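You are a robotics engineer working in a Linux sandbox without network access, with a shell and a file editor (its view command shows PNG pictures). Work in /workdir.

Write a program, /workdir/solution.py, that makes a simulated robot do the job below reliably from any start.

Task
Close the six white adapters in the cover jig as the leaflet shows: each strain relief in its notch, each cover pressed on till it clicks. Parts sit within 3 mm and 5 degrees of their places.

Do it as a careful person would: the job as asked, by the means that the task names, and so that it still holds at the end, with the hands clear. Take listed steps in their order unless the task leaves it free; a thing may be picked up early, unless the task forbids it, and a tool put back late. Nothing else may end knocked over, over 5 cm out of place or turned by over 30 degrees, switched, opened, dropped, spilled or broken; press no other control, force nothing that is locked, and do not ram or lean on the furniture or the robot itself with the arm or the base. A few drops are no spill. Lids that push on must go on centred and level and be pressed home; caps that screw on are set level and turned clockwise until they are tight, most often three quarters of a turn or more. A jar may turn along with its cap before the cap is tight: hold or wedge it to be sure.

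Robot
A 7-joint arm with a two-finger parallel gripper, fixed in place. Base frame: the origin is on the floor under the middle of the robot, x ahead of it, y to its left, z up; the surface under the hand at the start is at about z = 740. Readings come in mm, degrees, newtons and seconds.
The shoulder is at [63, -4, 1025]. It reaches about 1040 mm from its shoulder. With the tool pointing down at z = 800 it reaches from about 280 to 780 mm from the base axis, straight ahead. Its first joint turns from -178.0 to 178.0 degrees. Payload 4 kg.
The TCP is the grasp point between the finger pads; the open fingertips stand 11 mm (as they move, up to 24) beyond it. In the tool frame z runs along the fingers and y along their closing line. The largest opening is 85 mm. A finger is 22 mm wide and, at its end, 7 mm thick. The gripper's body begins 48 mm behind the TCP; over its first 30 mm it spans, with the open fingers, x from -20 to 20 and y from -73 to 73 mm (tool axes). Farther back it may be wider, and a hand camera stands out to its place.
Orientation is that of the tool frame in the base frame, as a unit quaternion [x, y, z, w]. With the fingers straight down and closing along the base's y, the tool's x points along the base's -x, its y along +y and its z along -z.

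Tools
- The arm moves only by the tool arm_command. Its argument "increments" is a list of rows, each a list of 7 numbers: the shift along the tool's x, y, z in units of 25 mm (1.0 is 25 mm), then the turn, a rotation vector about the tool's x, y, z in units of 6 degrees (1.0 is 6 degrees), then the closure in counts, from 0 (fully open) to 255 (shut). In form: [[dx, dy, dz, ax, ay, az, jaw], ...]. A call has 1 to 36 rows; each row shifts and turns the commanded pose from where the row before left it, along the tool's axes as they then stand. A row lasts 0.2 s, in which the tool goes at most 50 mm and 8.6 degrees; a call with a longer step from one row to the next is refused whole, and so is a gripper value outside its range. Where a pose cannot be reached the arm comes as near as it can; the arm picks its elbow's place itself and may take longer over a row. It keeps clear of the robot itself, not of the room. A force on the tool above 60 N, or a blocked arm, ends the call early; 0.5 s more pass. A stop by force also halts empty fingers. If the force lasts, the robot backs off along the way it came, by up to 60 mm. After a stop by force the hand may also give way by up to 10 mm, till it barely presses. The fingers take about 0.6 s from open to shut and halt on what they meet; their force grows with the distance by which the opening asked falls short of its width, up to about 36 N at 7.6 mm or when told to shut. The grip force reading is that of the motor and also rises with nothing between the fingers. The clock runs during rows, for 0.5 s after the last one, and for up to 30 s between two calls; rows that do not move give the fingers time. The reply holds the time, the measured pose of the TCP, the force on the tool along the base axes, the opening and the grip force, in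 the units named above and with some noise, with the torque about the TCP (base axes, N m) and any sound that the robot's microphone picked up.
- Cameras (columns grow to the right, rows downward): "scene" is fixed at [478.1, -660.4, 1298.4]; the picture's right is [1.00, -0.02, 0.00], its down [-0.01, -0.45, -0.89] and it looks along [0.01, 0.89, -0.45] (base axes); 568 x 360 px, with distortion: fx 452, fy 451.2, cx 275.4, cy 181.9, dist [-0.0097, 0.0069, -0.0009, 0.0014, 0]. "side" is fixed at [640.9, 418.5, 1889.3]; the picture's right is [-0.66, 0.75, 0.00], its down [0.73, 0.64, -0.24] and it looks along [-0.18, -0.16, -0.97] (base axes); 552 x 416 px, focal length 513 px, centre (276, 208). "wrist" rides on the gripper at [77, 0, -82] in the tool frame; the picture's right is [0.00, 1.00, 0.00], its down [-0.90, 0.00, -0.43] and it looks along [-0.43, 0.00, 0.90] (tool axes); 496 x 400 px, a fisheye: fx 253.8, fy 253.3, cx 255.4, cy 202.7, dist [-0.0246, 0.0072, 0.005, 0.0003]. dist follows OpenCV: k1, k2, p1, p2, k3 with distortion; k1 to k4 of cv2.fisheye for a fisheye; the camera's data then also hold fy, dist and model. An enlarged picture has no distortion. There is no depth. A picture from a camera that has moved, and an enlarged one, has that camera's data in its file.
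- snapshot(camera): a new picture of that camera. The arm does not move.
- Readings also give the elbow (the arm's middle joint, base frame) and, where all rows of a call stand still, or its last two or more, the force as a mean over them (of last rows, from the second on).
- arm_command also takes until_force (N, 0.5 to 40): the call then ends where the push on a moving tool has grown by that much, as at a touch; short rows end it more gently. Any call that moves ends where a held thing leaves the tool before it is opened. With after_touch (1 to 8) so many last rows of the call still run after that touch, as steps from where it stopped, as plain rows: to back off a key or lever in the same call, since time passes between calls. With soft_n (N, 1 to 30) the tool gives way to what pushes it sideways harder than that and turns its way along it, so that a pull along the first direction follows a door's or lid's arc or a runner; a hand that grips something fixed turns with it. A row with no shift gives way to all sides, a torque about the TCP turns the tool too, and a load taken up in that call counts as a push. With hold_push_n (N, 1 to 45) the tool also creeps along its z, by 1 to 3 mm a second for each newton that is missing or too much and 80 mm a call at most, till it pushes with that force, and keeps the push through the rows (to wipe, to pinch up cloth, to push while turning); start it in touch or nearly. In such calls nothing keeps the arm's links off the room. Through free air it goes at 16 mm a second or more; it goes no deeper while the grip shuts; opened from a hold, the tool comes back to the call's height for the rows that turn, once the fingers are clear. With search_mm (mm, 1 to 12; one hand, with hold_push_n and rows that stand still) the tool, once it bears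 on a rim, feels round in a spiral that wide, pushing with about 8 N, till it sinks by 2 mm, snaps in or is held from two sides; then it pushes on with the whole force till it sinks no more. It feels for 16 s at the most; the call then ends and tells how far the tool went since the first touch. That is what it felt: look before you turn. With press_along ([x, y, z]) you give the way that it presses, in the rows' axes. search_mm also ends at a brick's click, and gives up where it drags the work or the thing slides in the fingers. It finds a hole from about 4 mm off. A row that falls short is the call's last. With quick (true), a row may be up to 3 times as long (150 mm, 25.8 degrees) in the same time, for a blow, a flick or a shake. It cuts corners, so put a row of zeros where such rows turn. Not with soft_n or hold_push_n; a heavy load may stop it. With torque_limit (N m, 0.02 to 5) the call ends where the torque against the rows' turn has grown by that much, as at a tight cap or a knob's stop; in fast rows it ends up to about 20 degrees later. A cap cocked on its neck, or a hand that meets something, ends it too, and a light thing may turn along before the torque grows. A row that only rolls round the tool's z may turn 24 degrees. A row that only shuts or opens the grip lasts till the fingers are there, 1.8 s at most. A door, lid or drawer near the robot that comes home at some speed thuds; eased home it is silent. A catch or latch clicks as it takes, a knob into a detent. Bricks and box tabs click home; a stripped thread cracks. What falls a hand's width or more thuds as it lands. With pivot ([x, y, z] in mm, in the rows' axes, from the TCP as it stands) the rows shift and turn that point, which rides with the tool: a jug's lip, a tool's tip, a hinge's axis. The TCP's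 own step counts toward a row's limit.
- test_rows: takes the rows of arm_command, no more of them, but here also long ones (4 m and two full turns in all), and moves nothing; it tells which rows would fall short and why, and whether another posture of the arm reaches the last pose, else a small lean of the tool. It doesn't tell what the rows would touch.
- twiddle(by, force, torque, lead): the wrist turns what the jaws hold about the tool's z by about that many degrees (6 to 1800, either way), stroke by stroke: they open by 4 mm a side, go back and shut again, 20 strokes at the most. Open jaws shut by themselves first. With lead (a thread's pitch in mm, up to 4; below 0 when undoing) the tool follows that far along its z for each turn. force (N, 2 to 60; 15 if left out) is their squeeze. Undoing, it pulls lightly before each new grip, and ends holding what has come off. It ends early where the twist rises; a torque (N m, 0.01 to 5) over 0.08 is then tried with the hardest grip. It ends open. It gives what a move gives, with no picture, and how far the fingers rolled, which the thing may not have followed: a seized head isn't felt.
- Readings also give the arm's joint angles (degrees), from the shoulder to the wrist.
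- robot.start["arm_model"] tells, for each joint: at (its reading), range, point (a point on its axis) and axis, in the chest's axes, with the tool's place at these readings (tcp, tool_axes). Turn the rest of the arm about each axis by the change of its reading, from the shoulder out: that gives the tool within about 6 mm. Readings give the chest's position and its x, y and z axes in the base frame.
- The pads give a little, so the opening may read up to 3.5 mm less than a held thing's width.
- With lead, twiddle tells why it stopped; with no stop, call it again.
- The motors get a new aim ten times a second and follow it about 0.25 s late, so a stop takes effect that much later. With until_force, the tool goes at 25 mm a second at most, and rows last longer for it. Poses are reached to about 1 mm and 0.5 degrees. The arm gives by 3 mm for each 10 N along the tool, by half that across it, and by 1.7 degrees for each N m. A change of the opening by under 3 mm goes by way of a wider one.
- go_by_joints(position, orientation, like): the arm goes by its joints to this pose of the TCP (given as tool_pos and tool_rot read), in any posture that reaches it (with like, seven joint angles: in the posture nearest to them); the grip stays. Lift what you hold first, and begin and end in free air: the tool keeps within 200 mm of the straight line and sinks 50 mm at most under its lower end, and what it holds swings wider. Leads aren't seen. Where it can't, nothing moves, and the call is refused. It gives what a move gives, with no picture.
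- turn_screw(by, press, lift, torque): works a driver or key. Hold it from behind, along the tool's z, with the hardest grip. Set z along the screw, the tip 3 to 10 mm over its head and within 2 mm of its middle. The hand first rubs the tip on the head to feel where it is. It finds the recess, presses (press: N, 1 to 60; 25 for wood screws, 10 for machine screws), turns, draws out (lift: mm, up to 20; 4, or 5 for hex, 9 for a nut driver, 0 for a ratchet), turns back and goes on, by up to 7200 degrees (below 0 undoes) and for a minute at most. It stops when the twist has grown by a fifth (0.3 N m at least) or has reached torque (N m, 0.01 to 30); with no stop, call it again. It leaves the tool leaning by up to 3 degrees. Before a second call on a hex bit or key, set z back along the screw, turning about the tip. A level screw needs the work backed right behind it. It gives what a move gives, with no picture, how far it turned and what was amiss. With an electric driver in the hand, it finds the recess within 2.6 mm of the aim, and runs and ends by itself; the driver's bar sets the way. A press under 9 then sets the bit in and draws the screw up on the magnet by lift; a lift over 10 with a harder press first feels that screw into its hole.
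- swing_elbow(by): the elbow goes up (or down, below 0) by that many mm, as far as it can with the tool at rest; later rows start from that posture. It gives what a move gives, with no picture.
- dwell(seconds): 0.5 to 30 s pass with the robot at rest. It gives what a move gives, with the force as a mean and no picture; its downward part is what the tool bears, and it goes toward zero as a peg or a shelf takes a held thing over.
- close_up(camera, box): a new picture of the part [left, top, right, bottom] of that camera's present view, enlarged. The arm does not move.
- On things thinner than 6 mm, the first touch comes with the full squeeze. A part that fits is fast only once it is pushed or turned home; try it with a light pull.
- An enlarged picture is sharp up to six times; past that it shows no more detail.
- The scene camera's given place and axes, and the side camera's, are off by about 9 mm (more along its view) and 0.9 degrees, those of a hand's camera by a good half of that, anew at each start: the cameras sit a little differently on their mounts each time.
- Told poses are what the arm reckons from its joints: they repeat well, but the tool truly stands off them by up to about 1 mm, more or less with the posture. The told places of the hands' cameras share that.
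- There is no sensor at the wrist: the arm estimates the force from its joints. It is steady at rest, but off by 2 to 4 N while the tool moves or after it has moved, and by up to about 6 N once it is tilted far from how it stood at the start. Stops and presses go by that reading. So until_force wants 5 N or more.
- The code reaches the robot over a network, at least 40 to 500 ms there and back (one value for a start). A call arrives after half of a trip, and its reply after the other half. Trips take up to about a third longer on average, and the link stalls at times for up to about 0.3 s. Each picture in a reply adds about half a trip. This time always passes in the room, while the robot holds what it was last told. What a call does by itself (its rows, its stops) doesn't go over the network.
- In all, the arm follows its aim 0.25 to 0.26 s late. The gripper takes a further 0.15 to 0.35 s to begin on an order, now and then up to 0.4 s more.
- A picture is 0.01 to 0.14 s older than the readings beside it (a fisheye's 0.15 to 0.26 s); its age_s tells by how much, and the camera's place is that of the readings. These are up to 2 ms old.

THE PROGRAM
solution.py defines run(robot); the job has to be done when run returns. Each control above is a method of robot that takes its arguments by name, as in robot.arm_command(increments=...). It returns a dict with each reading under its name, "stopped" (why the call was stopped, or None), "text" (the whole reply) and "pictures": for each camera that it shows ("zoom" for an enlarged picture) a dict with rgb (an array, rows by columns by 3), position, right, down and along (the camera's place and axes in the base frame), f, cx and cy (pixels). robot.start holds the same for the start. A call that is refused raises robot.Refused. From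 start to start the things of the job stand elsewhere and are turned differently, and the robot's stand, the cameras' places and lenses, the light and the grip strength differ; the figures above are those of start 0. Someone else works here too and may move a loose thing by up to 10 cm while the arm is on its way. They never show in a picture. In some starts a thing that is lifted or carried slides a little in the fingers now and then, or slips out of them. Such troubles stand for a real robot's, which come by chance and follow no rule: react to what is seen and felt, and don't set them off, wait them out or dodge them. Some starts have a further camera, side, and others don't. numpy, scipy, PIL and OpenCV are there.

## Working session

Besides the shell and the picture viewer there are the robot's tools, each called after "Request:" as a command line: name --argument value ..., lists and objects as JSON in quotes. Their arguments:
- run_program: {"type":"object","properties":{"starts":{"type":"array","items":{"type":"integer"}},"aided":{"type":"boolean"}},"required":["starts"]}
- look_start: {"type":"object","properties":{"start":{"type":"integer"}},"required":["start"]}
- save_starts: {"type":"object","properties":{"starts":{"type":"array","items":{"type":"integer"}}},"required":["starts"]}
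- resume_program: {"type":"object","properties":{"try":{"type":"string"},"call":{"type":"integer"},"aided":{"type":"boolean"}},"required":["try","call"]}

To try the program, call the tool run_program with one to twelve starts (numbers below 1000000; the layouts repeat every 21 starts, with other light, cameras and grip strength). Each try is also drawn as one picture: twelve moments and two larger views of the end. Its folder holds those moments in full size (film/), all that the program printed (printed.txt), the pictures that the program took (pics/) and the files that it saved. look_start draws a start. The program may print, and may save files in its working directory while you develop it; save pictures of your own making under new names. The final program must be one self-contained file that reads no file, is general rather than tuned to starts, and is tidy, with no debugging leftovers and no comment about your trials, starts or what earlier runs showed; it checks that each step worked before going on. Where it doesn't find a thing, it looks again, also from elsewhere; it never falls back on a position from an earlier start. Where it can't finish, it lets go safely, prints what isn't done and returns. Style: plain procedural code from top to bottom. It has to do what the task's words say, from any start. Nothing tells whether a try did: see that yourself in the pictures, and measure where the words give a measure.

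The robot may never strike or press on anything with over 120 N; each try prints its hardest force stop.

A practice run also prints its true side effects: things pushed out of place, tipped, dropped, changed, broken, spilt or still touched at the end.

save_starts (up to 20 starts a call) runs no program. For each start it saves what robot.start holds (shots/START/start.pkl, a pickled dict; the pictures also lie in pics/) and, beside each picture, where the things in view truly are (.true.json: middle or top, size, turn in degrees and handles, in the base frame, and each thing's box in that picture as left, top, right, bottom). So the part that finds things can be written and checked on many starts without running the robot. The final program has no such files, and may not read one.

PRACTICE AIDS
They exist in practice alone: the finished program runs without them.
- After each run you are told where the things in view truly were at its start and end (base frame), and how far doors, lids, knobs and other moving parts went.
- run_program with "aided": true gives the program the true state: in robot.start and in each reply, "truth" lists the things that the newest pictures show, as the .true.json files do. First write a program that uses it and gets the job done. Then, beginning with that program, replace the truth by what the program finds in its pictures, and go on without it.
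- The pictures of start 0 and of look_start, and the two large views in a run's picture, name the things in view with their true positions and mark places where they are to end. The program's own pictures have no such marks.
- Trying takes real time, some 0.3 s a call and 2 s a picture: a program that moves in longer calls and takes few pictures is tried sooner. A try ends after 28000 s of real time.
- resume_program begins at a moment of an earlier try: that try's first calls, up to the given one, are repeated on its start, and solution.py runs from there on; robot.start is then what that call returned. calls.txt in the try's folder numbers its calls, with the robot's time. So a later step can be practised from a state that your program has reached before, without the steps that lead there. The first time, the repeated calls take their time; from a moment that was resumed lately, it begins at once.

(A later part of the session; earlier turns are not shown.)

```bash
cd /workdir; ls; wc -l src/*.py; ls runs | tail -5; ls runs/017_start1; grep -v '^   move' runs/017_start1/printed.txt | sed -n 100,330p | cut -c1-200
```

```text
dev
last.sh
my
pics
runs
shots
solution.py
src
start0
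tile.py
   51 src/harness.py
 1025 src/main.py
 1076 total
013_start1
014_start1
015_start1
016_start1
017_start1
calls.txt
film
film.png
log.pkl
pics
printed.txt
solution.py
match_relief (view35, [-73.21 199.4 5.03 -0.04 0 0], 28, 180, -6, 24) -> (0.721, [-56.82 206.24 5.03 -6.04 -0 0])
match_relief (view36, [-55.21 199.39 17.58 -0.04 -0 0], 3.5, 16, -10, 15) -> (0, [-65.21 199.4 17.58 -0.04 -0 0])
match_relief (view36, [-73.21 199.4 5.03 -0.04 0 0], 42, 180, -6, 24) -> (0.724, [-55.85 204.09 5.03 -4.54 -0 0])
match_relief (view37, [-55.21 199.39 17.58 -0.04 -0 0], 3.5, 16, -10, 15) -> (0, [-65.21 199.4 17.58 -0.04 -0 0])
match_relief (view37, [-73.21 199.4 5.03 -0.04 0 0], 42, 180, -6, 24) -> (0.722, [-56.03 208.52 5.03 -6.04 -0 0])
match_relief (view38, [-55.21 199.39 17.58 -0.04 -0 0], 3.5, 16, -10, 15) -> (0, [-65.21 199.4 17.58 -0.04 -0 0])
match_relief (view38, [-73.21 199.4 5.03 -0.04 0 0], 42, 180, -6, 24) -> (0.671, [-52.2 206.21 5.03 -6.04 -0 0])
Setback: a strain relief was not found
== fit_relief (0) t=246.4 call 139
fit_adapter  -> ([-4.16 215.52 -0.24 -0.04 0 0], [], 0.00899)
measure_adapter (0) -> [-4.16 215.52 -0.24 -0.04 0 0]
match_relief (view40, [-55.17 199.56 17.16 -0.04 -0 0], 3.5, 16, -10, 15) -> (0, [-65.17 199.56 17.16 -0.04 -0 0])
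match_relief (view40, [-73.17 199.57 4.61 -0.04 0 0], 28, 180, -6, 24) -> (0.72, [-56.86 205.98 4.61 -6.04 -0 0])
match_relief (view41, [-55.17 199.56 17.16 -0.04 -0 0], 3.5, 16, -10, 15) -> (0, [-65.17 199.56 17.16 -0.04 -0 0])
match_relief (view41, [-73.17 199.57 4.61 -0.04 0 0], 42, 180, -6, 24) -> (0.724, [-55.66 203.68 4.61 -4.54 -0 0])
match_relief (view42, [-55.17 199.56 17.16 -0.04 -0 0], 3.5, 16, -10, 15) -> (0, [-65.17 199.56 17.16 -0.04 -0 0])
match_relief (view42, [-73.17 199.57 4.61 -0.04 0 0], 42, 180, -6, 24) -> (0.721, [-55.82 208.63 4.61 -6.04 -0 0])
match_relief (view43, [-55.17 199.56 17.16 -0.04 -0 0], 3.5, 16, -10, 15) -> (0, [-65.17 199.56 17.16 -0.04 -0 0])
match_relief (view43, [-73.17 199.57 4.61 -0.04 0 0], 42, 180, -6, 24) -> (0.675, [-51.79 206.1 4.61 -6.04 -0 0])
Setback: a strain relief was not found
== fit_relief (1) t=260.7 call 150
fit_adapter  -> ([-4.57 128.5 -0.14 -0.06 0 0], [], 0.012)
measure_adapter (1) -> [-4.57 128.5 -0.14 -0.06 0 0]
match_relief (view45, [-55.59 112.56 17.26 -0.06 -0 0], 3.5, 16, -10, 15) -> (0, [-65.59 112.57 17.26 -0.06 -0 0])
match_relief (view45, [-73.59 112.58 4.71 -0.06 0 0], 28, 180, -6, 24) -> (0.969, [-76.66 112.77 4.71 9.94 -0 0])
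== pick_relief ([-76.66 112.77 4.71 9.94 -0 0], [-4.57 128.5 -0.14 -0.06 0 0]) t=265.6 call 154
pick_relief ([-76.66 112.77 4.71 9.94 -0 0], [-4.57 128.5 -0.14 -0.06 0 0]) -> [4.26 -0 -26.67 0 -0 0]
== seat_relief ([4.26 -0 -26.67 0 -0 0], [-4.57 128.5 -0.14 -0.06 0 0]) t=275.5 call 159
press ([-59.85 112.56 43.92 -0.06 -0 0], 7, 1) -> -0.158
press ([-59.85 112.56 43.92 -0.06 -0 0], 14, 1) -> -0.158
match_relief (view46, [-55.59 112.56 17.26 -0.06 -0 0], 3.5, 16, -10, 15) -> (0.954, [-54.22 112.23 17.26 0.44 -0 0])
match_relief (view46, [-73.59 112.58 4.71 -0.06 0 0], 28, 180, -6, 24) -> (0.683, [-57.97 111.64 4.71 -3.06 -0 0])
press ([-59.22 112.19 46.33 0.44 -0 0], 14) -> 0.134
press ([-59.22 112.19 46.33 0.44 -0 0], 6, 0.5) -> 0.134
press_relief ([-54.22 112.23 17.26 0.44 -0 0]) -> 0.134
match_relief (view47, [-55.59 112.56 17.26 -0.06 -0 0], 3.5, 16, -10, 15) -> (0.951, [-54.25 112.77 17.26 -1.56 -0 0])
match_relief (view47, [-73.59 112.58 4.71 -0.06 0 0], 28, 180, -6, 24) -> (0.701, [-58.69 112.79 4.71 -3.56 -0 0])
fit_relief (1) -> True
== fit_relief (2) t=304.3 call 173
fit_adapter  -> ([-4.56 42.28 -0.4 -0.04 0 0], [], 0.015)
measure_adapter (2) -> [-4.56 42.28 -0.4 -0.04 0 0]
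match_relief (view49, [-55.57 26.32 17 -0.04 -0 0], 3.5, 16, -10, 15) -> (0, [-65.57 26.32 17 -0.04 -0 0])
match_relief (view49, [-73.57 26.33 4.45 -0.04 0 0], 28, 180, -6, 24) -> (0.969, [-76.69 29.45 4.45 -7.54 -0 0])
== pick_relief ([-76.69 29.45 4.45 -7.54 -0 0], [-4.56 42.28 -0.4 -0.04 0 0]) t=309.9 call 177
pick_relief ([-76.69 29.45 4.45 -7.54 -0 0], [-4.56 42.28 -0.4 -0.04 0 0]) -> [4.68 -0 -27.29 -0 0 -0]
== seat_relief ([4.68 -0 -27.29 -0 0 -0], [-4.56 42.28 -0.4 -0.04 0 0]) t=319.9 call 182
press ([-60.25 26.32 44.29 -0.04 -0 0], 7, 1) -> 0.274
press ([-60.25 26.32 44.29 -0.04 -0 0], 14, 1) -> 3.37
match_relief (view50, [-55.57 26.32 17 -0.04 -0 0], 3.5, 16, -10, 15) -> (0.953, [-53.93 26.39 17 0.46 -0 0])
match_relief (view50, [-73.57 26.33 4.45 -0.04 0 0], 28, 180, -6, 24) -> (0.657, [-52.49 26.34 4.45 -0.04 -0 0])
press ([-58.93 26.35 46.08 0.46 -0 0], 14) -> 0.687
press ([-58.93 26.35 46.08 0.46 -0 0], 6, 0.5) -> 0.687
press_relief ([-53.93 26.39 17 0.46 -0 0]) -> 0.687
match_relief (view51, [-55.57 26.32 17 -0.04 -0 0], 3.5, 16, -10, 15) -> (0.957, [-54.01 26.2 17 0.46 -0 0])
match_relief (view51, [-73.57 26.33 4.45 -0.04 0 0], 28, 180, -6, 24) -> (0.669, [-52.73 26.17 4.45 0.46 -0 0])
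fit_relief (2) -> True
== fit_relief (3) t=349.5 call 196
fit_adapter  -> ([-4.94 -43.69 -0.36 -0.05 0 0], [], 0.0155)
measure_adapter (3) -> [-4.94 -43.69 -0.36 -0.05 0 0]
match_relief (view53, [-55.96 -59.65 17.04 -0.05 -0 0], 3.5, 16, -10, 15) -> (0, [-65.96 -59.64 17.04 -0.05 -0 0])
match_relief (view53, [-73.96 -59.63 4.49 -0.05 0 0], 28, 180, -6, 24) -> (0.967, [-76.49 -60.07 4.49 13.95 -0 0])
== pick_relief ([-76.49 -60.07 4.49 13.95 -0 0], [-4.94 -43.69 -0.36 -0.05 0 0]) t=355.1 call 200
pick_relief ([-76.49 -60.07 4.49 13.95 -0 0], [-4.94 -43.69 -0.36 -0.05 0 0]) -> [4.41 0 -25.88 0 -0 0]
== seat_relief ([4.41 0 -25.88 0 -0 0], [-4.94 -43.69 -0.36 -0.05 0 0]) t=364.9 call 205
press ([-60.37 -59.65 42.92 -0.05 -0 0], 7, 1) -> 0.65
press ([-60.37 -59.65 42.92 -0.05 -0 0], 14, 1) -> 0.55
match_relief (view54, [-55.96 -59.65 17.04 -0.05 -0 0], 3.5, 16, -10, 15) -> (0, [-65.96 -59.64 17.04 -0.05 -0 0])
match_relief (view54, [-73.96 -59.63 4.49 -0.05 0 0], 28, 180, -6, 24) -> (0.732, [-58.46 -65.56 4.49 -1.05 -0 0])
match_relief (view55, [-55.96 -59.65 17.04 -0.05 -0 0], 3.5, 16, -10, 15) -> (0, [-65.96 -59.64 17.04 -0.05 -0 0])
match_relief (view55, [-73.96 -59.63 4.49 -0.05 0 0], 42, 180, -6, 24) -> (0.744, [-57.54 -67.91 4.49 -3.05 -0 0])
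match_relief (view56, [-55.96 -59.65 17.04 -0.05 -0 0], 3.5, 16, -10, 15) -> (0, [-65.96 -59.64 17.04 -0.05 -0 0])
match_relief (view56, [-73.96 -59.63 4.49 -0.05 0 0], 42, 180, -6, 24) -> (0.739, [-57.08 -63.19 4.49 -2.05 -0 0])
match_relief (view57, [-55.96 -59.65 17.04 -0.05 -0 0], 3.5, 16, -10, 15) -> (0, [-65.96 -59.64 17.04 -0.05 -0 0])
match_relief (view57, [-73.96 -59.63 4.49 -0.05 0 0], 42, 180, -6, 24) -> (0.724, [-53.1 -65.32 4.49 -1.05 -0 0])
Setback: a strain relief was not found
== fit_relief (3) t=390.2 call 220
fit_adapter  -> ([-5.5 -44.48 -0.22 0.18 0 0], [], 0.0122)
measure_adapter (3) -> [-5.5 -44.48 -0.22 0.18 0 0]
match_relief (view59, [-56.45 -60.64 17.18 0.18 -0 0], 3.5, 16, -10, 15) -> (0, [-66.45 -60.67 17.18 0.18 -0 0])
match_relief (view59, [-74.45 -60.7 4.63 0.18 0 0], 28, 180, -6, 24) -> (0.732, [-58.21 -65.14 4.63 -1.32 -0 0])
match_relief (view60, [-56.45 -60.64 17.18 0.18 -0 0], 3.5, 16, -10, 15) -> (0, [-66.45 -60.67 17.18 0.18 -0 0])
match_relief (view60, [-74.45 -60.7 4.63 0.18 0 0], 42, 180, -6, 24) -> (0.744, [-57.06 -67.49 4.63 -2.32 -0 0])
match_relief (view61, [-56.45 -60.64 17.18 0.18 -0 0], 3.5, 16, -10, 15) -> (0.968, [-55.49 -63.96 17.18 -0.32 -0 0])
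match_relief (view61, [-74.45 -60.7 4.63 0.18 0 0], 42, 180, -6, 24) -> (0.739, [-57.09 -63.09 4.63 -2.32 -0 0])
press ([-60.49 -63.93 46.26 -0.32 -0 0], 14) -> 3.71
press ([-60.49 -63.93 46.26 -0.32 -0 0], 6, 0.5) -> 3.81
press_relief ([-55.49 -63.96 17.18 -0.32 -0 0]) -> 3.81
match_relief (view62, [-56.45 -60.64 17.18 0.18 -0 0], 3.5, 16, -10, 15) -> (0, [-66.45 -60.67 17.18 0.18 -0 0])
match_relief (view62, [-74.45 -60.7 4.63 0.18 0 0], 28, 180, -6, 24) -> (0.735, [-56.58 -65.45 4.63 -0.82 -0 0])
match_relief (view63, [-56.45 -60.64 17.18 0.18 -0 0], 3.5, 16, -10, 15) -> (0, [-66.45 -60.67 17.18 0.18 -0 0])
match_relief (view63, [-74.45 -60.7 4.63 0.18 0 0], 42, 180, -6, 24) -> (0.741, [-56.11 -67.79 4.63 -2.32 -0 0])
match_relief (view64, [-56.45 -60.64 17.18 0.18 -0 0], 3.5, 16, -10, 15) -> (0.95, [-54.35 -64.34 17.18 -2.82 -0 0])
match_relief (view64, [-74.45 -60.7 4.63 0.18 0 0], 42, 180, -6, 24) -> (0.742, [-55.64 -62.78 4.63 -0.32 -0 0])
== pick_relief ([-54.35 -64.34 20.99 -2.82 0 0], [-5.5 -44.48 -0.22 0.18 0 0]) t=417.4 call 238
pick_relief ([-54.35 -64.34 20.99 -2.82 0 0], [-5.5 -44.48 -0.22 0.18 0 0]) -> [4.72 0 -26.99 0 -0 -0]
== lay_relief_down ([-5.5 -44.48 -0.22 0.18 0 0]) t=427.6 call 243
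fit_relief (3) -> False
== fit_relief (3) t=437.1 call 247
fit_adapter  -> ([-5.15 -43.31 -0.23 -0.13 0 0], [], 0.0187)
measure_adapter (3) -> [-5.15 -43.31 -0.23 -0.13 0 0]
match_relief (view66, [-56.19 -59.19 17.17 -0.13 -0 0], 3.5, 16, -10, 15) -> (0, [-66.19 -59.17 17.17 -0.13 -0 0])
match_relief (view66, [-74.19 -59.15 4.62 -0.13 0 0], 28, 180, -6, 24) -> (0.919, [-75.67 -59.15 4.62 5.37 -0 0])
== pick_relief ([-75.67 -59.15 4.62 5.37 -0 0], [-5.15 -43.31 -0.23 -0.13 0 0]) t=441.0 call 251
pick_relief ([-75.67 -59.15 4.62 5.37 -0 0], [-5.15 -43.31 -0.23 -0.13 0 0]) -> [4.99 0 -26.44 0 0 -0]
== seat_relief ([4.99 0 -26.44 0 0 -0], [-5.15 -43.31 -0.23 -0.13 0 0]) t=451.0 call 256
press ([-61.18 -59.18 43.61 -0.13 -0 0], 7, 1) -> -0.246
press ([-61.18 -59.18 43.61 -0.13 -0 0], 14, 1) -> -0.446
match_relief (view67, [-56.19 -59.19 17.17 -0.13 -0 0], 3.5, 16, -10, 15) -> (0.967, [-56.12 -61.2 17.17 -6.63 -0 0])
match_relief (view67, [-74.19 -59.15 4.62 -0.13 0 0], 28, 180, -6, 24) -> (0.725, [-58.34 -61.03 4.62 -7.13 -0 0])
press ([-61.09 -60.62 46.25 -6.63 -0 0], 14) -> 0.818
press ([-61.09 -60.62 46.25 -6.63 -0 0], 6, 0.5) -> 0.718
press_relief ([-56.12 -61.2 17.17 -6.63 -0 0]) -> 0.718
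match_relief (view68, [-56.19 -59.19 17.17 -0.13 -0 0], 3.5, 16, -10, 15) -> (0.952, [-55.48 -59.09 17.17 -8.63 -0 0])
match_relief (view68, [-74.19 -59.15 4.62 -0.13 0 0], 28, 180, -6, 24) -> (0.74, [-53.93 -59.35 4.62 -10.13 -0 0])
== pick_relief ([-55.48 -59.09 17.89 -8.63 0 0], [-5.15 -43.31 -0.23 -0.13 0 0]) t=480.3 call 270
Setback: the fingers missed a strain relief
== fit_relief (3) t=493.9 call 277
fit_adapter  -> ([-4.24 -43.99 -0.38 1.2 0 0], [], 0.0221)
measure_adapter (3) -> [-4.24 -43.99 -0.38 1.2 0 0]
match_relief (view70, [-54.89 -61.06 17.02 1.2 -0 0], 3.5, 16, -10, 15) -> (0.939, [-54.53 -60.87 17.02 -5.8 -0 0])
match_relief (view70, [-72.89 -61.44 4.47 1.2 0 0], 28, 180, -6, 24) -> (0.714, [-59.04 -60.7 4.47 -9.8 -0 0])
press ([-59.5 -60.37 46.1 -5.8 -0 0], 14) -> 0.37
press ([-59.5 -60.37 46.1 -5.8 -0 0], 6, 0.5) -> 0.37
press_relief ([-54.53 -60.87 17.02 -5.8 -0 0]) -> 0.37
match_relief (view71, [-54.89 -61.06 17.02 1.2 -0 0], 3.5, 16, -10, 15) -> (0.953, [-54.04 -60.15 17.02 2.2 -0 0])
match_relief (view71, [-72.89 -61.44 4.47 1.2 0 0], 28, 180, -6, 24) -> (0.695, [-58.56 -60.37 4.47 0.7 -0 0])
fit_relief (3) -> True
== fit_relief (4) t=511.6 call 287
fit_adapter  -> ([-4.46 -129.72 -0.03 -0.08 0 0], [], 0.0154)
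measure_adapter (4) -> [-4.46 -129.72 -0.03 -0.08 0 0]
match_relief (view73, [-55.48 -145.65 17.37 -0.08 -0 0], 3.5, 16, -10, 15) -> (0, [-65.48 -145.64 17.37 -0.08 -0 0])
match_relief (view73, [-73.48 -145.63 4.82 -0.08 0 0], 28, 180, -6, 24) -> (0.97, [-76.74 -142.49 4.82 -9.58 -0 0])
== pick_relief ([-76.74 -142.49 4.82 -9.58 -0 0], [-4.46 -129.72 -0.03 -0.08 0 0]) t=516.8 call 291
Setback: the fingers missed a strain relief
== fit_relief (4) t=530.8 call 298
fit_adapter  -> ([-4.57 -129.96 -0.04 -0.09 0 0], [], 0.0213)
measure_adapter (4) -> [-4.57 -129.96 -0.04 -0.09 0 0]
match_relief (view75, [-55.6 -145.88 17.36 -0.09 -0 0], 3.5, 16, -10, 15) -> (0, [-65.6 -145.87 17.36 -0.09 -0 0])
match_relief (view75, [-73.6 -145.86 4.81 -0.09 0 0], 28, 180, -6, 24) -> (0.947, [-75.76 -140.12 4.81 -7.59 -0 0])
== pick_relief ([-75.76 -140.12 4.81 -7.59 -0 0], [-4.57 -129.96 -0.04 -0.09 0 0]) t=535.2 call 302
pick_relief ([-75.76 -140.12 4.81 -7.59 -0 0], [-4.57 -129.96 -0.04 -0.09 0 0]) -> [5.32 0 -26.45 0 0 -0]
== seat_relief ([5.32 0 -26.45 0 0 -0], [-4.57 -129.96 -0.04 -0.09 0 0]) t=545.1 call 307
press ([-60.91 -145.88 43.81 -0.09 -0 0], 7, 1) -> -0.245
press ([-60.91 -145.88 43.81 -0.09 -0 0], 14, 1) -> 0.0553
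match_relief (view76, [-55.6 -145.88 17.36 -0.09 -0 0], 3.5, 16, -10, 15) -> (0.956, [-55.14 -146.51 17.36 7.41 -0 0])
match_relief (view76, [-73.6 -145.86 4.81 -0.09 0 0], 28, 180, -6, 24) -> (0.706, [-58.95 -146.75 4.81 11.41 -0 0])
press ([-60.1 -147.16 46.44 7.41 -0 0], 14) -> 0.429
press ([-60.1 -147.16 46.44 7.41 -0 0], 6, 0.5) -> 1.93
press_relief ([-55.14 -146.51 17.36 7.41 -0 0]) -> 1.93
match_relief (view77, [-55.6 -145.88 17.36 -0.09 -0 0], 3.5, 16, -10, 15) -> (0.873, [-55.5 -144.95 17.36 0.41 -0 0])
match_relief (view77, [-73.6 -145.86 4.81 -0.09 0 0], 28, 180, -6, 24) -> (0.698, [-62.75 -145.13 4.81 0.91 -0 0])
== pick_relief ([-55.5 -144.95 19.29 0.41 0 0], [-4.57 -129.96 -0.04 -0.09 0 0]) t=574.0 call 321
Setback: the fingers missed a strain relief
== fit_relief (4) t=587.0 call 328
fit_adapter  -> ([-3.63 -128.78 -0.32 -0.07 0 0], [], 0.0243)
measure_adapter (4) -> [-3.63 -128.78 -0.32 -0.07 0 0]
match_relief (view79, [-54.65 -144.72 17.08 -0.07 -0 0], 3.5, 16, -10, 15) -> (0.897, [-55.25 -144.98 17.08 -0.57 -0 0])
match_relief (view79, [-72.65 -144.7 4.53 -0.07 0 0], 28, 180, -6, 24) -> (0.662, [-62.82 -145.08 4.53 0.43 -0 0])
press ([-60.25 -144.93 46.16 -0.57 -0 0], 14) -> 1.71
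press ([-60.25 -144.93 46.16 -0.57 -0 0], 6, 0.5) -> 1.71
press_relief ([-55.25 -144.98 17.08 -0.57 -0 0]) -> 1.71
match_relief (view80, [-54.65 -144.72 17.08 -0.07 -0 0], 3.5, 16, -10, 15) -> (0.912, [-54.22 -146.74 17.08 0.93 -0 0])
match_relief (view80, [-72.65 -144.7 4.53 -0.07 0 0], 28, 180, -6, 24) -> (0.657, [-58.57 -146.62 4.53 4.43 -0 0])
== pick_relief ([-54.22 -146.74 18.79 0.93 0 0], [-3.63 -128.78 -0.32 -0.07 0 0]) t=604.2 call 338
Setback: the fingers missed a strain relief
== fit_relief (4) t=618.2 call 345
fit_adapter  -> ([-4.34 -129.97 -0.58 0.8 0 0], [], 0.0134)
measure_adapter (4) -> [-4.34 -129.97 -0.58 0.8 0 0]
match_relief (view82, [-55.11 -146.68 16.82 0.8 -0 0], 3.5, 16, -10, 15) -> (0, [-65.11 -146.82 16.82 0.8 -0 0])
match_relief (view82, [-73.11 -146.93 4.27 0.8 0 0], 28, 180, -6, 24) -> (0.778, [-57.95 -152.46 4.27 -5.7 -0 0])
match_relief (view83, [-55.11 -146.68 16.82 0.8 -0 0], 3.5, 16, -10, 15) -> (0, [-65.11 -146.82 16.82 0.8 -0 0])
match_relief (view83, [-73.11 -146.93 4.27 0.8 0 0], 42, 180, -6, 24) -> (0.786, [-56.51 -154.86 4.27 -5.2 -0 0])
== pick_relief ([-56.51 -154.86 4.27 -5.2 -0 0], [-4.34 -129.97 -0.58 0.8 0 0]) t=625.2 call 351
pick_relief ([-56.51 -154.86 4.27 -5.2 -0 0], [-4.34 -129.97 -0.58 0.8 0 0]) -> [13.03 0 -26.57 0 0 -0]
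== seat_relief ([13.03 0 -26.57 0 0 -0], [-4.34 -129.97 -0.58 0.8 0 0]) t=635.3 call 356
press ([-68.15 -146.86 43.39 0.8 -0 0], 7, 1) -> -0.326
press ([-68.15 -146.86 43.39 0.8 -0 0], 14, 1) -> -4.03
match_relief (view84, [-55.11 -146.68 16.82 0.8 -0 0], 3.5, 16, -10, 15) -> (0.931, [-53.92 -146.5 16.82 -5.2 -0 0])
match_relief (view84, [-73.11 -146.93 4.27 0.8 0 0], 28, 180, -6, 24) -> (0.695, [-53.52 -145.79 4.27 -1.2 -0 0])
press ([-58.9 -146.05 45.9 -5.2 -0 0], 14) -> 5.77
press ([-58.9 -146.05 45.9 -5.2 -0 0], 6, 0.5) -> 5.97
press_relief ([-53.92 -146.5 16.82 -5.2 -0 0]) -> 5.97
match_relief (view85, [-55.11 -146.68 16.82 0.8 -0 0], 3.5, 16, -10, 15) -> (0.902, [-53.08 -146.49 16.82 -4.7 -0 0])
match_relief (view85, [-73.11 -146.93 4.27 0.8 0 0], 28, 180, -6, 24) -> (0.687, [-52.3 -145.63 4.27 -0.2 -0 0])
== pick_relief ([-53.08 -146.49 22.79 -4.7 0 0], [-4.34 -129.97 -0.58 0.8 0 0]) t=666.0 call 370
pick_relief ([-53.08 -146.49 22.79 -4.7 0 0], [-4.34 -129.97 -0.58 0.8 0 0]) -> [5.13 0 -27.17 0 0 -0]
== lay_relief_down ([-4.34 -129.97 -0.58 0.8 0 0]) t=676.0 call 375
fit_relief (4) -> False
== fit_relief (4) t=685.0 call 379
fit_adapter  -> ([-5.3 -129.47 -0.08 0.21 0 0], [], 0.0217)
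measure_adapter (4) -> [-5.3 -129.47 -0.08 0.21 0 0]
match_relief (view87, [-56.24 -145.66 17.32 0.21 -0 0], 3.5, 16, -10, 15) -> (0, [-66.24 -145.69 17.32 0.21 -0 0])
match_relief (view87, [-74.24 -145.72 4.77 0.21 0 0], 28, 180, -6, 24) -> (0.915, [-70.93 -148.61 4.77 1.71 -0 0])
== pick_relief ([-70.93 -148.61 4.77 1.71 -0 0], [-5.3 -129.47 -0.08 0.21 0 0]) t=689.3 call 383
pick_relief ([-70.93 -148.61 4.77 1.71 -0 0], [-5.3 -129.47 -0.08 0.21 0 0]) -> [5.12 -0 -26.3 0 -0 0]
== seat_relief ([5.12 -0 -26.3 0 -0 0], [-5.3 -129.47 -0.08 0.21 0 0]) t=699.3 call 388
press ([-61.36 -145.67 43.63 0.21 -0 0], 7, 1) -> 5.54
press ([-61.36 -145.67 43.63 0.21 -0 0], 12, 1) -> 5.54
press ([-61.36 -145.67 43.63 0.21 -0 0], 7, 1) -> 5.64
press ([-61.36 -145.67 43.63 0.21 -0 0], 12, 1) -> 5.64
== lay_relief_down ([-5.3 -129.47 -0.08 0.21 0 0]) t=722.3 call 399
match_relief (view88, [-56.24 -145.66 17.32 0.21 -0 0], 3.5, 16, -10, 15) -> (0, [-66.24 -145.69 17.32 0.21 -0 0])
match_relief (view88, [-74.24 -145.72 4.77 0.21 0 0], 28, 180, -6, 24) -> (0.87, [-76.29 -148.24 4.77 -1.29 -0 0])
fit_relief (4) -> False
== fit_relief (4) t=733.2 call 405
fit_adapter  -> ([-5.91 -130.12 -0.01 -0.77 0 0], [], 0.0199)
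measure_adapter (4) -> [-5.91 -130.12 -0.01 -0.77 0 0]
match_relief (view90, [-57.12 -145.43 17.39 -0.77 -0 0], 3.5, 16, -10, 15) -> (0, [-67.12 -145.3 17.39 -0.77 -0 0])
match_relief (view90, [-75.12 -145.19 4.84 -0.77 0 0], 28, 180, -6, 24) -> (0.869, [-76.25 -148.24 4.84 -0.27 -0 0])
== pick_relief ([-76.25 -148.24 4.84 -0.27 -0 0], [-5.91 -130.12 -0.01 -0.77 0 0]) t=738.4 call 409
pick_relief ([-76.25 -148.24 4.84 -0.27 -0 0], [-5.91 -130.12 -0.01 -0.77 0 0]) -> [4.81 -0 -26.23 -0 0 0]
== seat_relief ([4.81 -0 -26.23 -0 0 0], [-5.91 -130.12 -0.01 -0.77 0 0]) t=748.4 call 414
press ([-61.94 -145.37 43.62 -0.77 -0 0], 7, 1) -> -0.85
press ([-61.94 -145.37 43.62 -0.77 -0 0], 14, 1) -> -0.75
match_relief (view91, [-57.12 -145.43 17.39 -0.77 -0 0], 3.5, 16, -10, 15) -> (0, [-67.12 -145.3 17.39 -0.77 -0 0])
match_relief (view91, [-75.12 -145.19 4.84 -0.77 0 0], 28, 180, -6, 24) -> (0.697, [-55.65 -135.85 4.84 8.23 -0 0])
match_relief (view92, [-57.12 -145.43 17.39 -0.77 -0 0], 3.5, 16, -10, 15) -> (0, [-67.12 -145.3 17.39 -0.77 -0 0])
match_relief (view92, [-75.12 -145.19 4.84 -0.77 0 0], 42, 180, -6, 24) -> (0.669, [-51.14 -124.38 4.84 -83.77 -0 0])
match_relief (view93, [-57.12 -145.43 17.39 -0.77 -0 0], 3.5, 16, -10, 15) -> (0, [-67.12 -145.3 17.39 -0.77 -0 0])
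match_relief (view93, [-75.12 -145.19 4.84 -0.77 0 0], 42, 180, -6, 24) -> (0.687, [-55.03 -135.01 4.84 4.73 -0 0])
match_relief (view94, [-57.12 -145.43 17.39 -0.77 -0 0], 3.5, 16, -10, 15) -> (0, [-67.12 -145.3 17.39 -0.77 -0 0])
match_relief (view94, [-75.12 -145.19 4.84 -0.77 0 0], 42, 180, -6, 24) -> (0.646, [-50.75 -122.43 4.84 -88.27 -0 0])
Setback: a strain relief was not found
== fit_relief (5) t=773.9 call 429
fit_adapter  -> ([-4.68 -215.82 0.01 -0.08 0 0], [], 0.0185)
measure_adapter (5) -> [-4.68 -215.82 0.01 -0.08 0 0]
match_relief (view96, [-55.71 -231.75 17.41 -0.08 -0 0], 3.5, 16, -10, 15) -> (0, [-65.71 -231.74 17.41 -0.08 -0 0])
match_relief (view96, [-73.71 -231.73 4.86 -0.08 0 0], 28, 180, -6, 24) -> (0.97, [-76.43 -231.39 4.86 8.92 -0 0])
== pick_relief ([-76.43 -231.39 4.86 8.92 -0 0], [-4.68 -215.82 0.01 -0.08 0 0]) t=778.8 call 433
pick_relief ([-76.43 -231.39 4.86 8.92 -0 0], [-4.68 -215.82 0.01 -0.08 0 0]) -> [4.88 -0 -26.91 -0 -0 0]
== seat_relief ([4.88 -0 -26.91 -0 -0 0], [-4.68 -215.82 0.01 -0.08 0 0]) t=788.7 call 438
```

```bash
cd /workdir; sed -n 1,420p src/main.py
```

```text
"""Close the six adapters in the cover jig: first all strain reliefs, then all covers.

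Lengths are in mm, angles in degrees. A pose is [x, y, z, heading, tilt, roll].
Poses are reckoned in the jig's frame: its origin is the middle of the plate's top,
x points toward the leaflet, y to the left and z up. Each part has its x toward the
end that faces the leaflet when it is fitted. The hand has its origin at the TCP,
x toward its camera and z toward the wrist; a tilt leans the fingertips forward.
"""
import itertools

import cv2
import numpy as np
from scipy.optimize import least_squares
from scipy.spatial.transform import Rotation

# The jig and what stands round it.
TABLE_IN_BASE = 740.0
TABLE = -8.0
PITCH = 86.0
LEAFLET_WIDTH, LEAFLET_HEIGHT, LEAFLET_LEAN = 420.0, 297.0, 20.0

# An adapter, from the middle of its foot. The bright capacitor tops serve as marks.
TRANSFORMER = np.array([-9.5, 2.7, 32.0])
MARKS = np.array([[-34.62, 10.55, 26.43], [-36.04, -1.7, 26.43], [23, 22, 22.32], [10, 22, 22.32]])
MARK_RADII = (4.25, 4.25, 2.3, 2.3)
RELIEF_SEAT = np.array([-51.0, -16.0, 17.4, 0, 0, 0])
COVER_SEAT = np.array([0.0, 0.0, 37.7, 0, 0, 0])

# A strain relief, from the middle of its groove: places along it and its half widths there.
RELIEF_OUTLINE = ((-17.6, -16.7, -5.5, -5.4, -3.9, -3.85, -2.4, -1.2, 1.2, 2.4, 3.85),
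                  (2.1, 2.5, 3.7, 4.2, 4.2, 4.85, 4.85, 2.8, 2.8, 4.85, 4.85))
FLANGE = 4.85
RELIEF_BITE = 2.7

# A cover, from the middle of its top. Boxes are (back, front, half width).
COVER_LENGTH, COVER_WIDTH, COVER_HEIGHT = 104.0, 58.0, 19.0
LABEL = (-11.0, 39.0, 18.0)
BARCODE = (-8.0, 0.0, 14.5)
CARRY_HEIGHT = 74.0

# The arm and the hand.
SHOULDER_IN_BASE = np.array([60.0, 0.0, 1025.0])
UPPER_ARM, FOREARM, HAND_LENGTH = 420.8, 314.4, 309.5
FLIP = np.array([0.0, 0, 0, 0, 0, 180])
JAW_OPEN, JAW_COVER, JAW_RELIEF, JAW_SHUT = 0, 20, 195, 255
COVER_OPENING = 79.0
TILTS = (0, 8, 16, 22, 28, 33, 38, 43, 48)

state = {}


class Setback(Exception):
    """A step did not go as it should."""


# ---------------------------------------------------------------- poses

def make(x=0.0, y=0.0, z=0.0, heading=0.0, tilt=0.0, roll=0.0):
    return np.array([x, y, z, heading, tilt, roll], float)


def wrap(angle):
    return (angle + 180.0) % 360.0 - 180.0


def axes(pose):
    angles = (pose[..., 3:] * [1, -1, 1]).reshape(-1, 3)
    return Rotation.from_euler("ZYX", angles, degrees=True).as_matrix().reshape(pose.shape[:-1] + (3, 3))


def pose_from(position, matrix):
    angles = Rotation.from_matrix(matrix.reshape(-1, 3, 3)).as_euler("ZYX", degrees=True)
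    return np.concatenate([position, angles.reshape(np.shape(position)) * [1, -1, 1]], -1)


def join(outer, inner):
    """The pose of something that has the pose inner within the frame outer."""
    matrix = axes(outer)
    return pose_from(outer[..., :3] + (matrix @ inner[..., :3, None])[..., 0], matrix @ axes(inner))


def inverse(pose):
    matrix = axes(pose).T
    return pose_from(-matrix @ pose[:3], matrix)


def within(frame, pose):
    return join(inverse(frame), pose)


def placed(pose, points):
    return pose[:3] + np.asarray(points, float) @ axes(pose).T


def raised(pose, by):
    return pose + make(z=by)


def at_height(pose, z):
    return raised(pose, z - pose[2])


def apart(a, b):
    return np.hypot(a[0] - b[0], a[1] - b[1])


def lean(pose):
    return np.degrees(np.arccos(np.clip(axes(pose)[2, 2], -1, 1)))


def shoulder():
    return placed(inverse(state["jig"]), SHOULDER_IN_BASE)


def azimuth(pose):
    x, y, _ = shoulder()
    return np.degrees(np.arctan2(pose[1] - y, pose[0] - x))


def between(start, goal, step=40.0, swing=7.5):
    """Poses after start up to goal, turning the way that keeps the wrist off its stop."""
    start, goal = start.copy(), goal.copy()
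    for pose in (start, goal):
        pose[3] = azimuth(pose) + wrap(pose[3] - azimuth(pose))
    change = goal - start
    count = max(1, np.linalg.norm(change[:3]) / step, np.linalg.norm(change[3:]) / swing)
    return start + np.linspace(0, 1, int(np.ceil(count)) + 1)[1:, None] * change


# ---------------------------------------------------------------- room for the arm

def tip_reach(opening):
    """How far the fingertips stand beyond the TCP."""
    return np.sqrt(57.5 ** 2 - (opening / 2 - 5.6) ** 2) - 33.0


def hand_balls(opening, held=None):
    """The hand, and a cover held at that pose, as balls (x, y, z, radius)."""
    tip, half = -tip_reach(opening), opening / 2
    balls = [(0, 0, 65, 25), (80, 0, 88, 28), (0, 0, HAND_LENGTH, 55)]
    balls += [(0, 0, z, 42) for z in range(115, 270, 35)]
    for side in (-1, 1):
        balls += [(x, side * (half + 3.5), tip + z, 4) for x in (-8, 0, 8) for z in (4, 12)]
        balls += [(0, side * (half + 5), tip + 30, 13), (0, side * (half + 14), tip + 55, 17),
                  (0, side * 50, 63, 23), (-44, side * 8, 72, 16), (55, side * 20, 143, 32)]
    if held is not None:
        corners = [(x, y, -9.5) for x in (-44, 0, 44) for y in (-21, 21)]
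        balls += [(*point, 10) for point in placed(held, corners)]
    return np.array(balls, float)


def obstacles(covers=()):
    """What stands on the table, as boxes (pose of the middle, half sizes)."""
    boxes = [(make(-11, 0, -4), (86, 263, 4)), (make(state["wall"] + 100, 0, 0), (100, 2000, 2000))]
    for adapter in state["adapters"]:
        boxes += [(raised(adapter, 19), (52, 29, 19)), (raised(adapter, 5), (60, 39, 5))]
    behind = make(100, 0, LEAFLET_HEIGHT / 2 - 50)
    boxes.append((join(state["leaflet"], behind), (100, state["leaflet width"] / 2, LEAFLET_HEIGHT / 2 + 50)))
    for cover in covers:
        boxes.append((join(cover, make(z=-COVER_HEIGHT / 2)), (COVER_LENGTH / 2, COVER_WIDTH / 2, COVER_HEIGHT / 2)))
    return boxes


def distance_to(boxes, points):
    nearest = np.full(points.shape[:-1], np.inf)
    for pose, half in boxes:
        beyond = np.abs((points - pose[:3]) @ axes(pose)) - half
        distance = np.linalg.norm(np.maximum(beyond, 0), axis=-1) + np.minimum(beyond.max(-1), 0)
        nearest = np.minimum(nearest, distance)
    return nearest


def angle_about(axis, start, end):
    return np.degrees(np.arctan2((np.cross(start, end) * axis).sum(-1), (start * end).sum(-1)))


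def slack(poses, balls, boxes):
    """For each hand pose the least margin of reach, wrist joints and clearance; below 0 it won't do."""
    matrix = axes(poses)
    wrist = poses[:, :3] + HAND_LENGTH * matrix[:, :, 2]
    out = wrist - shoulder()
    span = np.linalg.norm(out, axis=1)
    out /= span[:, None]
    hinge = np.cross([0, 0, 1], out)
    hinge /= np.linalg.norm(hinge, axis=1)[:, None]
    bend = np.arccos(np.clip((FOREARM ** 2 + span ** 2 - UPPER_ARM ** 2) / (2 * FOREARM * span), -1, 1))
    forearm = np.cos(bend)[:, None] * out + np.sin(bend)[:, None] * np.cross(hinge, out)
    fingers = -matrix[:, :, 2]
    wrist_hinge = np.cross(forearm, fingers)
    wrist_bend = np.degrees(np.arccos(np.clip((forearm * fingers).sum(1), -1, 1)))
    margins = [UPPER_ARM + FOREARM - 10 - span, span - 270, wrist_bend - 12, 112 - wrist_bend,
               150 - np.abs(angle_about(forearm, hinge, wrist_hinge)),
               160 - np.abs(angle_about(fingers, wrist_hinge, matrix[:, :, 1]))]
    centres = poses[:, None, :3] + balls[:, :3] @ matrix.transpose(0, 2, 1)
    arm = wrist[:, None] - np.array([60, 120, 180])[:, None] * forearm[:, None]
    margins += [(distance_to(boxes, centres) - balls[:, 3] - 4).min(1), (distance_to(boxes, arm) - 55).min(1),
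                (centres[..., 2] - balls[:, 3] - TABLE - 1).min(1)]
    return np.min(margins, 0)


def route(start, goal, covers=(), held=None):
    """Waypoints that go up, across and down to goal, and the least margin on the way across."""
    height = max(start[2], goal[2], CARRY_HEIGHT)
    first, last = at_height(start, height), at_height(goal, height)
    ways = [[first, last]]
    for back, tilt in itertools.product((0, -70), (90, 30, 15, 0) if held is None else (90,)):
        drawn_in = [make(min(p[0], back), *p[1:4], min(p[4], tilt), p[5]) for p in (first, last)]
        ways += [[first, drawn_in[0], last], [first, drawn_in[1], last], [first, *drawn_in, last]]
    balls, boxes = hand_balls(85.0, held), obstacles(covers)
    best = None
    for way in ways:
        poses = np.vstack([between(a, b, 20.0) for a, b in zip(way, way[1:])])
        margin = slack(poses, balls, boxes).min()
        if best is None or margin > best[1] + 1:
            best = way + [goal], margin
        if margin >= 0:
            break
    return best


# ---------------------------------------------------------------- moving

def note(reply):
    """Keep the newest readings and count the clicks that were heard."""
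    if "tool_pos" in reply:
        tool = pose_from(reply["tool_pos"], Rotation.from_quat(reply["tool_rot"]).as_matrix())
        state["hand"] = join(tool, FLIP)
        state["opening"] = reply["grip_width"]
    heard = " ".join(line for line in reply["text"].splitlines() if line.startswith("heard"))
    state["clicks"] += "snap" in heard or "click" in heard
    return reply


def hand():
    return within(state["jig"], state["hand"])


def move(goals, step=40.0, still=1, force=None):
    """Go through the goals in straight lines. Returns why the arm stopped early, or None."""
    rows, here = [], hand()
    for goal in goals:
        if np.abs(within(here, goal)).max() < 0.2:
            continue
        for pose in between(here, goal, step):
            change = within(join(here, FLIP), join(pose, FLIP))
            spin = Rotation.from_matrix(axes(change)).as_rotvec(degrees=True)
            rows.append([*(change[:3] / 25), *(spin / 6)])
            here = pose
        rows.append([0] * 6)
    rows = [[*map(float, row), state["jaw"]] for row in rows + [[0] * 6] * still]
    guard = {} if force is None else {"until_force": force}
    for first in range(0, len(rows), 36):
        reply = note(state["robot"].arm_command(increments=rows[first:first + 36], **guard))
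        if reply["stopped"]:
            return reply["stopped"]
    return None


def go(goals, step=40.0, force=None):
    """A move that has to arrive."""
    stopped = move(goals, step, force=force)
    if np.linalg.norm(hand()[:3] - goals[-1][:3]) > (2 if stopped else 8):
        raise Setback(f"the hand did not get where it should ({stopped})")


def travel(goal, held=None):
    way, margin = route(hand(), goal, state["loose covers"], held)
    if margin < -12:
        raise Setback("there is no free way for the hand")
    go(way, 40.0 if held is None else 30.0)


def sink(goal, heights):
    """Come down to goal by way of these heights over it; each stage takes out the last one's error."""
    for height in heights:
        go([raised(goal, height)], 4.0, force=9)


def press(goal, force, step=1.5):
    """Go down toward goal and past it till the hand pushes that hard. Returns its height over goal."""
    move([raised(goal, -force / 2 - 2)], step, still=0, force=force)
    return hand()[2] - goal[2]


def grip(jaw):
    state["jaw"] = jaw
    move([], still=2)


def holding():
    return state["jaw"] == JAW_SHUT and state["opening"] > 3


def rise():
    go([at_height(hand(), max(hand()[2] + 10, CARRY_HEIGHT + 10))], 20.0)


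def take_posture(pose):
    """Go by the joints to pose, elbow up and wrist untwisted."""
    robot = state["robot"]
    tool = join(join(state["jig"], pose), FLIP)
    aim = {"position": tool[:3].tolist(), "orientation": Rotation.from_matrix(axes(tool)).as_quat().tolist()}
    try:
        note(robot.go_by_joints(like=[float(wrap(azimuth(pose) + state["jig"][3])), 10, 0, 95, 0, 75, 0], **aim))
    except robot.Refused:
        go([pose])


def let_go():
    """Set down whatever is held, open the fingers and lift the hand."""
    if holding():
        move([at_height(hand(), TABLE)], 3.0, still=0, force=7)
        grip(JAW_COVER if state["opening"] > 20 else JAW_RELIEF)
    rise()


# ---------------------------------------------------------------- seeing

def view_of(picture):
    matrix = np.column_stack([picture["right"], picture["down"], picture["along"]])
    return dict(picture, told=pose_from(picture["position"], matrix))


def snapshot():
    return view_of(note(state["robot"].snapshot(camera="wrist"))["pictures"]["wrist"])


def close_up(centre, radius):
    """An enlarged wrist picture of the place within radius of centre."""
    wide = dict(state["wrist"], told=join(state["hand"], state["eye"]))
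    rim = project(wide, centre[:3] + radius * np.array([[1, 0, 0], [-1, 0, 0], [0, 1, 0], [0, -1, 0]]))
    half = int(np.clip(np.ptp(rim, axis=0).max() / 2, 41, 150))
    size = np.array(wide["rgb"].shape[1::-1])
    u, v = np.clip((rim.min(0) + rim.max(0)) / 2, half, size - half).astype(int).tolist()
    reply = state["robot"].close_up(camera="wrist", box=[u - half, v - half, u + half, v + half])
    return view_of(note(reply)["pictures"]["zoom"])


def project(view, points, mount=None):
    camera = join(within(state["jig"], view["told"]), state["mount"] if mount is None else mount)
    x, y, z = np.moveaxis((points - camera[:3]) @ axes(camera), -1, 0)
    if view.get("model") == "fisheye":
        radius = np.maximum(np.hypot(x, y), 1e-9)
        angle = np.minimum(np.arctan2(radius, z), 1.6)
        scale = angle * np.polyval([*view["dist"][::-1], 1], angle ** 2) / radius
    else:
        scale = 1 / np.maximum(z, 1e-3)
    return np.stack([view["cx"] + view["f"] * x * scale, view["cy"] + view.get("fy", view["f"]) * y * scale], -1)


def sample(image, pixels):
    pixels = np.clip(pixels, -9, 9999).astype(np.float32)
    return cv2.remap(image, pixels[..., 0], pixels[..., 1], cv2.INTER_LINEAR)


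def grid(half_x, half_y, cell):
    """Points of a plane, x growing along the columns and y along the rows."""
    x, y = (np.arange(-int(half / cell), int(half / cell) + 1) * cell for half in (half_x, half_y))
    return np.stack(np.broadcast_arrays(x[None], y[:, None], 0.0), -1)


def whiteness(view):
    return view["rgb"].min(2).astype(np.float32)


def greyness(view):
    """Bright where there is no colour, in light and in shade alike."""
    rgb = cv2.GaussianBlur(view["rgb"].astype(np.float32), (0, 0), 0.8) + 6
    return np.clip(255 - 800 * np.abs(np.log(rgb[..., 1] / rgb[..., 0])), 0, 255)


def likeness(patch, template):
    """Correlation of template with patch; a faint checker keeps blank parts from scoring."""
    checker = (np.indices(patch.shape).sum(0) % 2 * 12).astype(np.float32)
    return cv2.matchTemplate(patch + checker, template.astype(np.float32), cv2.TM_CCOEFF_NORMED)


def vertex(before, peak, after):
    return 0.5 * (before - after) / np.minimum(before - 2 * peak + after, -1e-9)


def search(view, image, template, cell, pose, reach, headings=(0,), least=0.4):
    """Where template shows in the plane of pose, within reach of it: (score, pose), best first."""
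    half = np.array(template.shape[::-1]) // 2
    size = reach + cell * (np.hypot(*half) + 1)
    patch = sample(image, project(view, placed(pose, grid(size, size, cell))))
    middle = patch.shape[0] // 2
    hits = []
    for heading in headings:
        spin = cv2.getRotationMatrix2D((middle, middle), float(heading), 1)
        score = likeness(cv2.warpAffine(patch, spin, patch.shape), template)
        peaks = (score == cv2.dilate(score, np.ones((9, 9)))) & (score > least)
        for v, u in np.argwhere(peaks[1:-1, 1:-1]) + 1:
            shift = ([u + vertex(*score[v, u - 1:u + 2]), v + vertex(*score[v - 1:v + 2, u])] + half - middle) * cell
            if np.hypot(*shift) <= reach:
                hits.append((float(score[v, u]), heading, shift))
    found = []
    for score, heading, shift in sorted(hits, key=lambda hit: -hit[0])[:400]:
        hit = join(join(pose, make(heading=heading)), make(*shift))
        if all(apart(hit, other) > cell * half.min() * 1.5 for _, other in found):
            found.append((score, hit))
    return found


def camera_over(pose, height):
    """The hand pose that puts the camera at that height straight over pose."""
    eye = join(state["eye"], state["mount"])
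    return join(make(*pose[:2], height, pose[3]), make(*-eye[:3]))


# ---------------------------------------------------------------- the jig

def colours(view, points):
    return np.moveaxis(sample(view["rgb"], project(view, points)).astype(np.float32), -1, 0)


def longest_row(centres):
    best = []
    for pair in itertools.permutations(centres, 2):
        row = list(pair)
```

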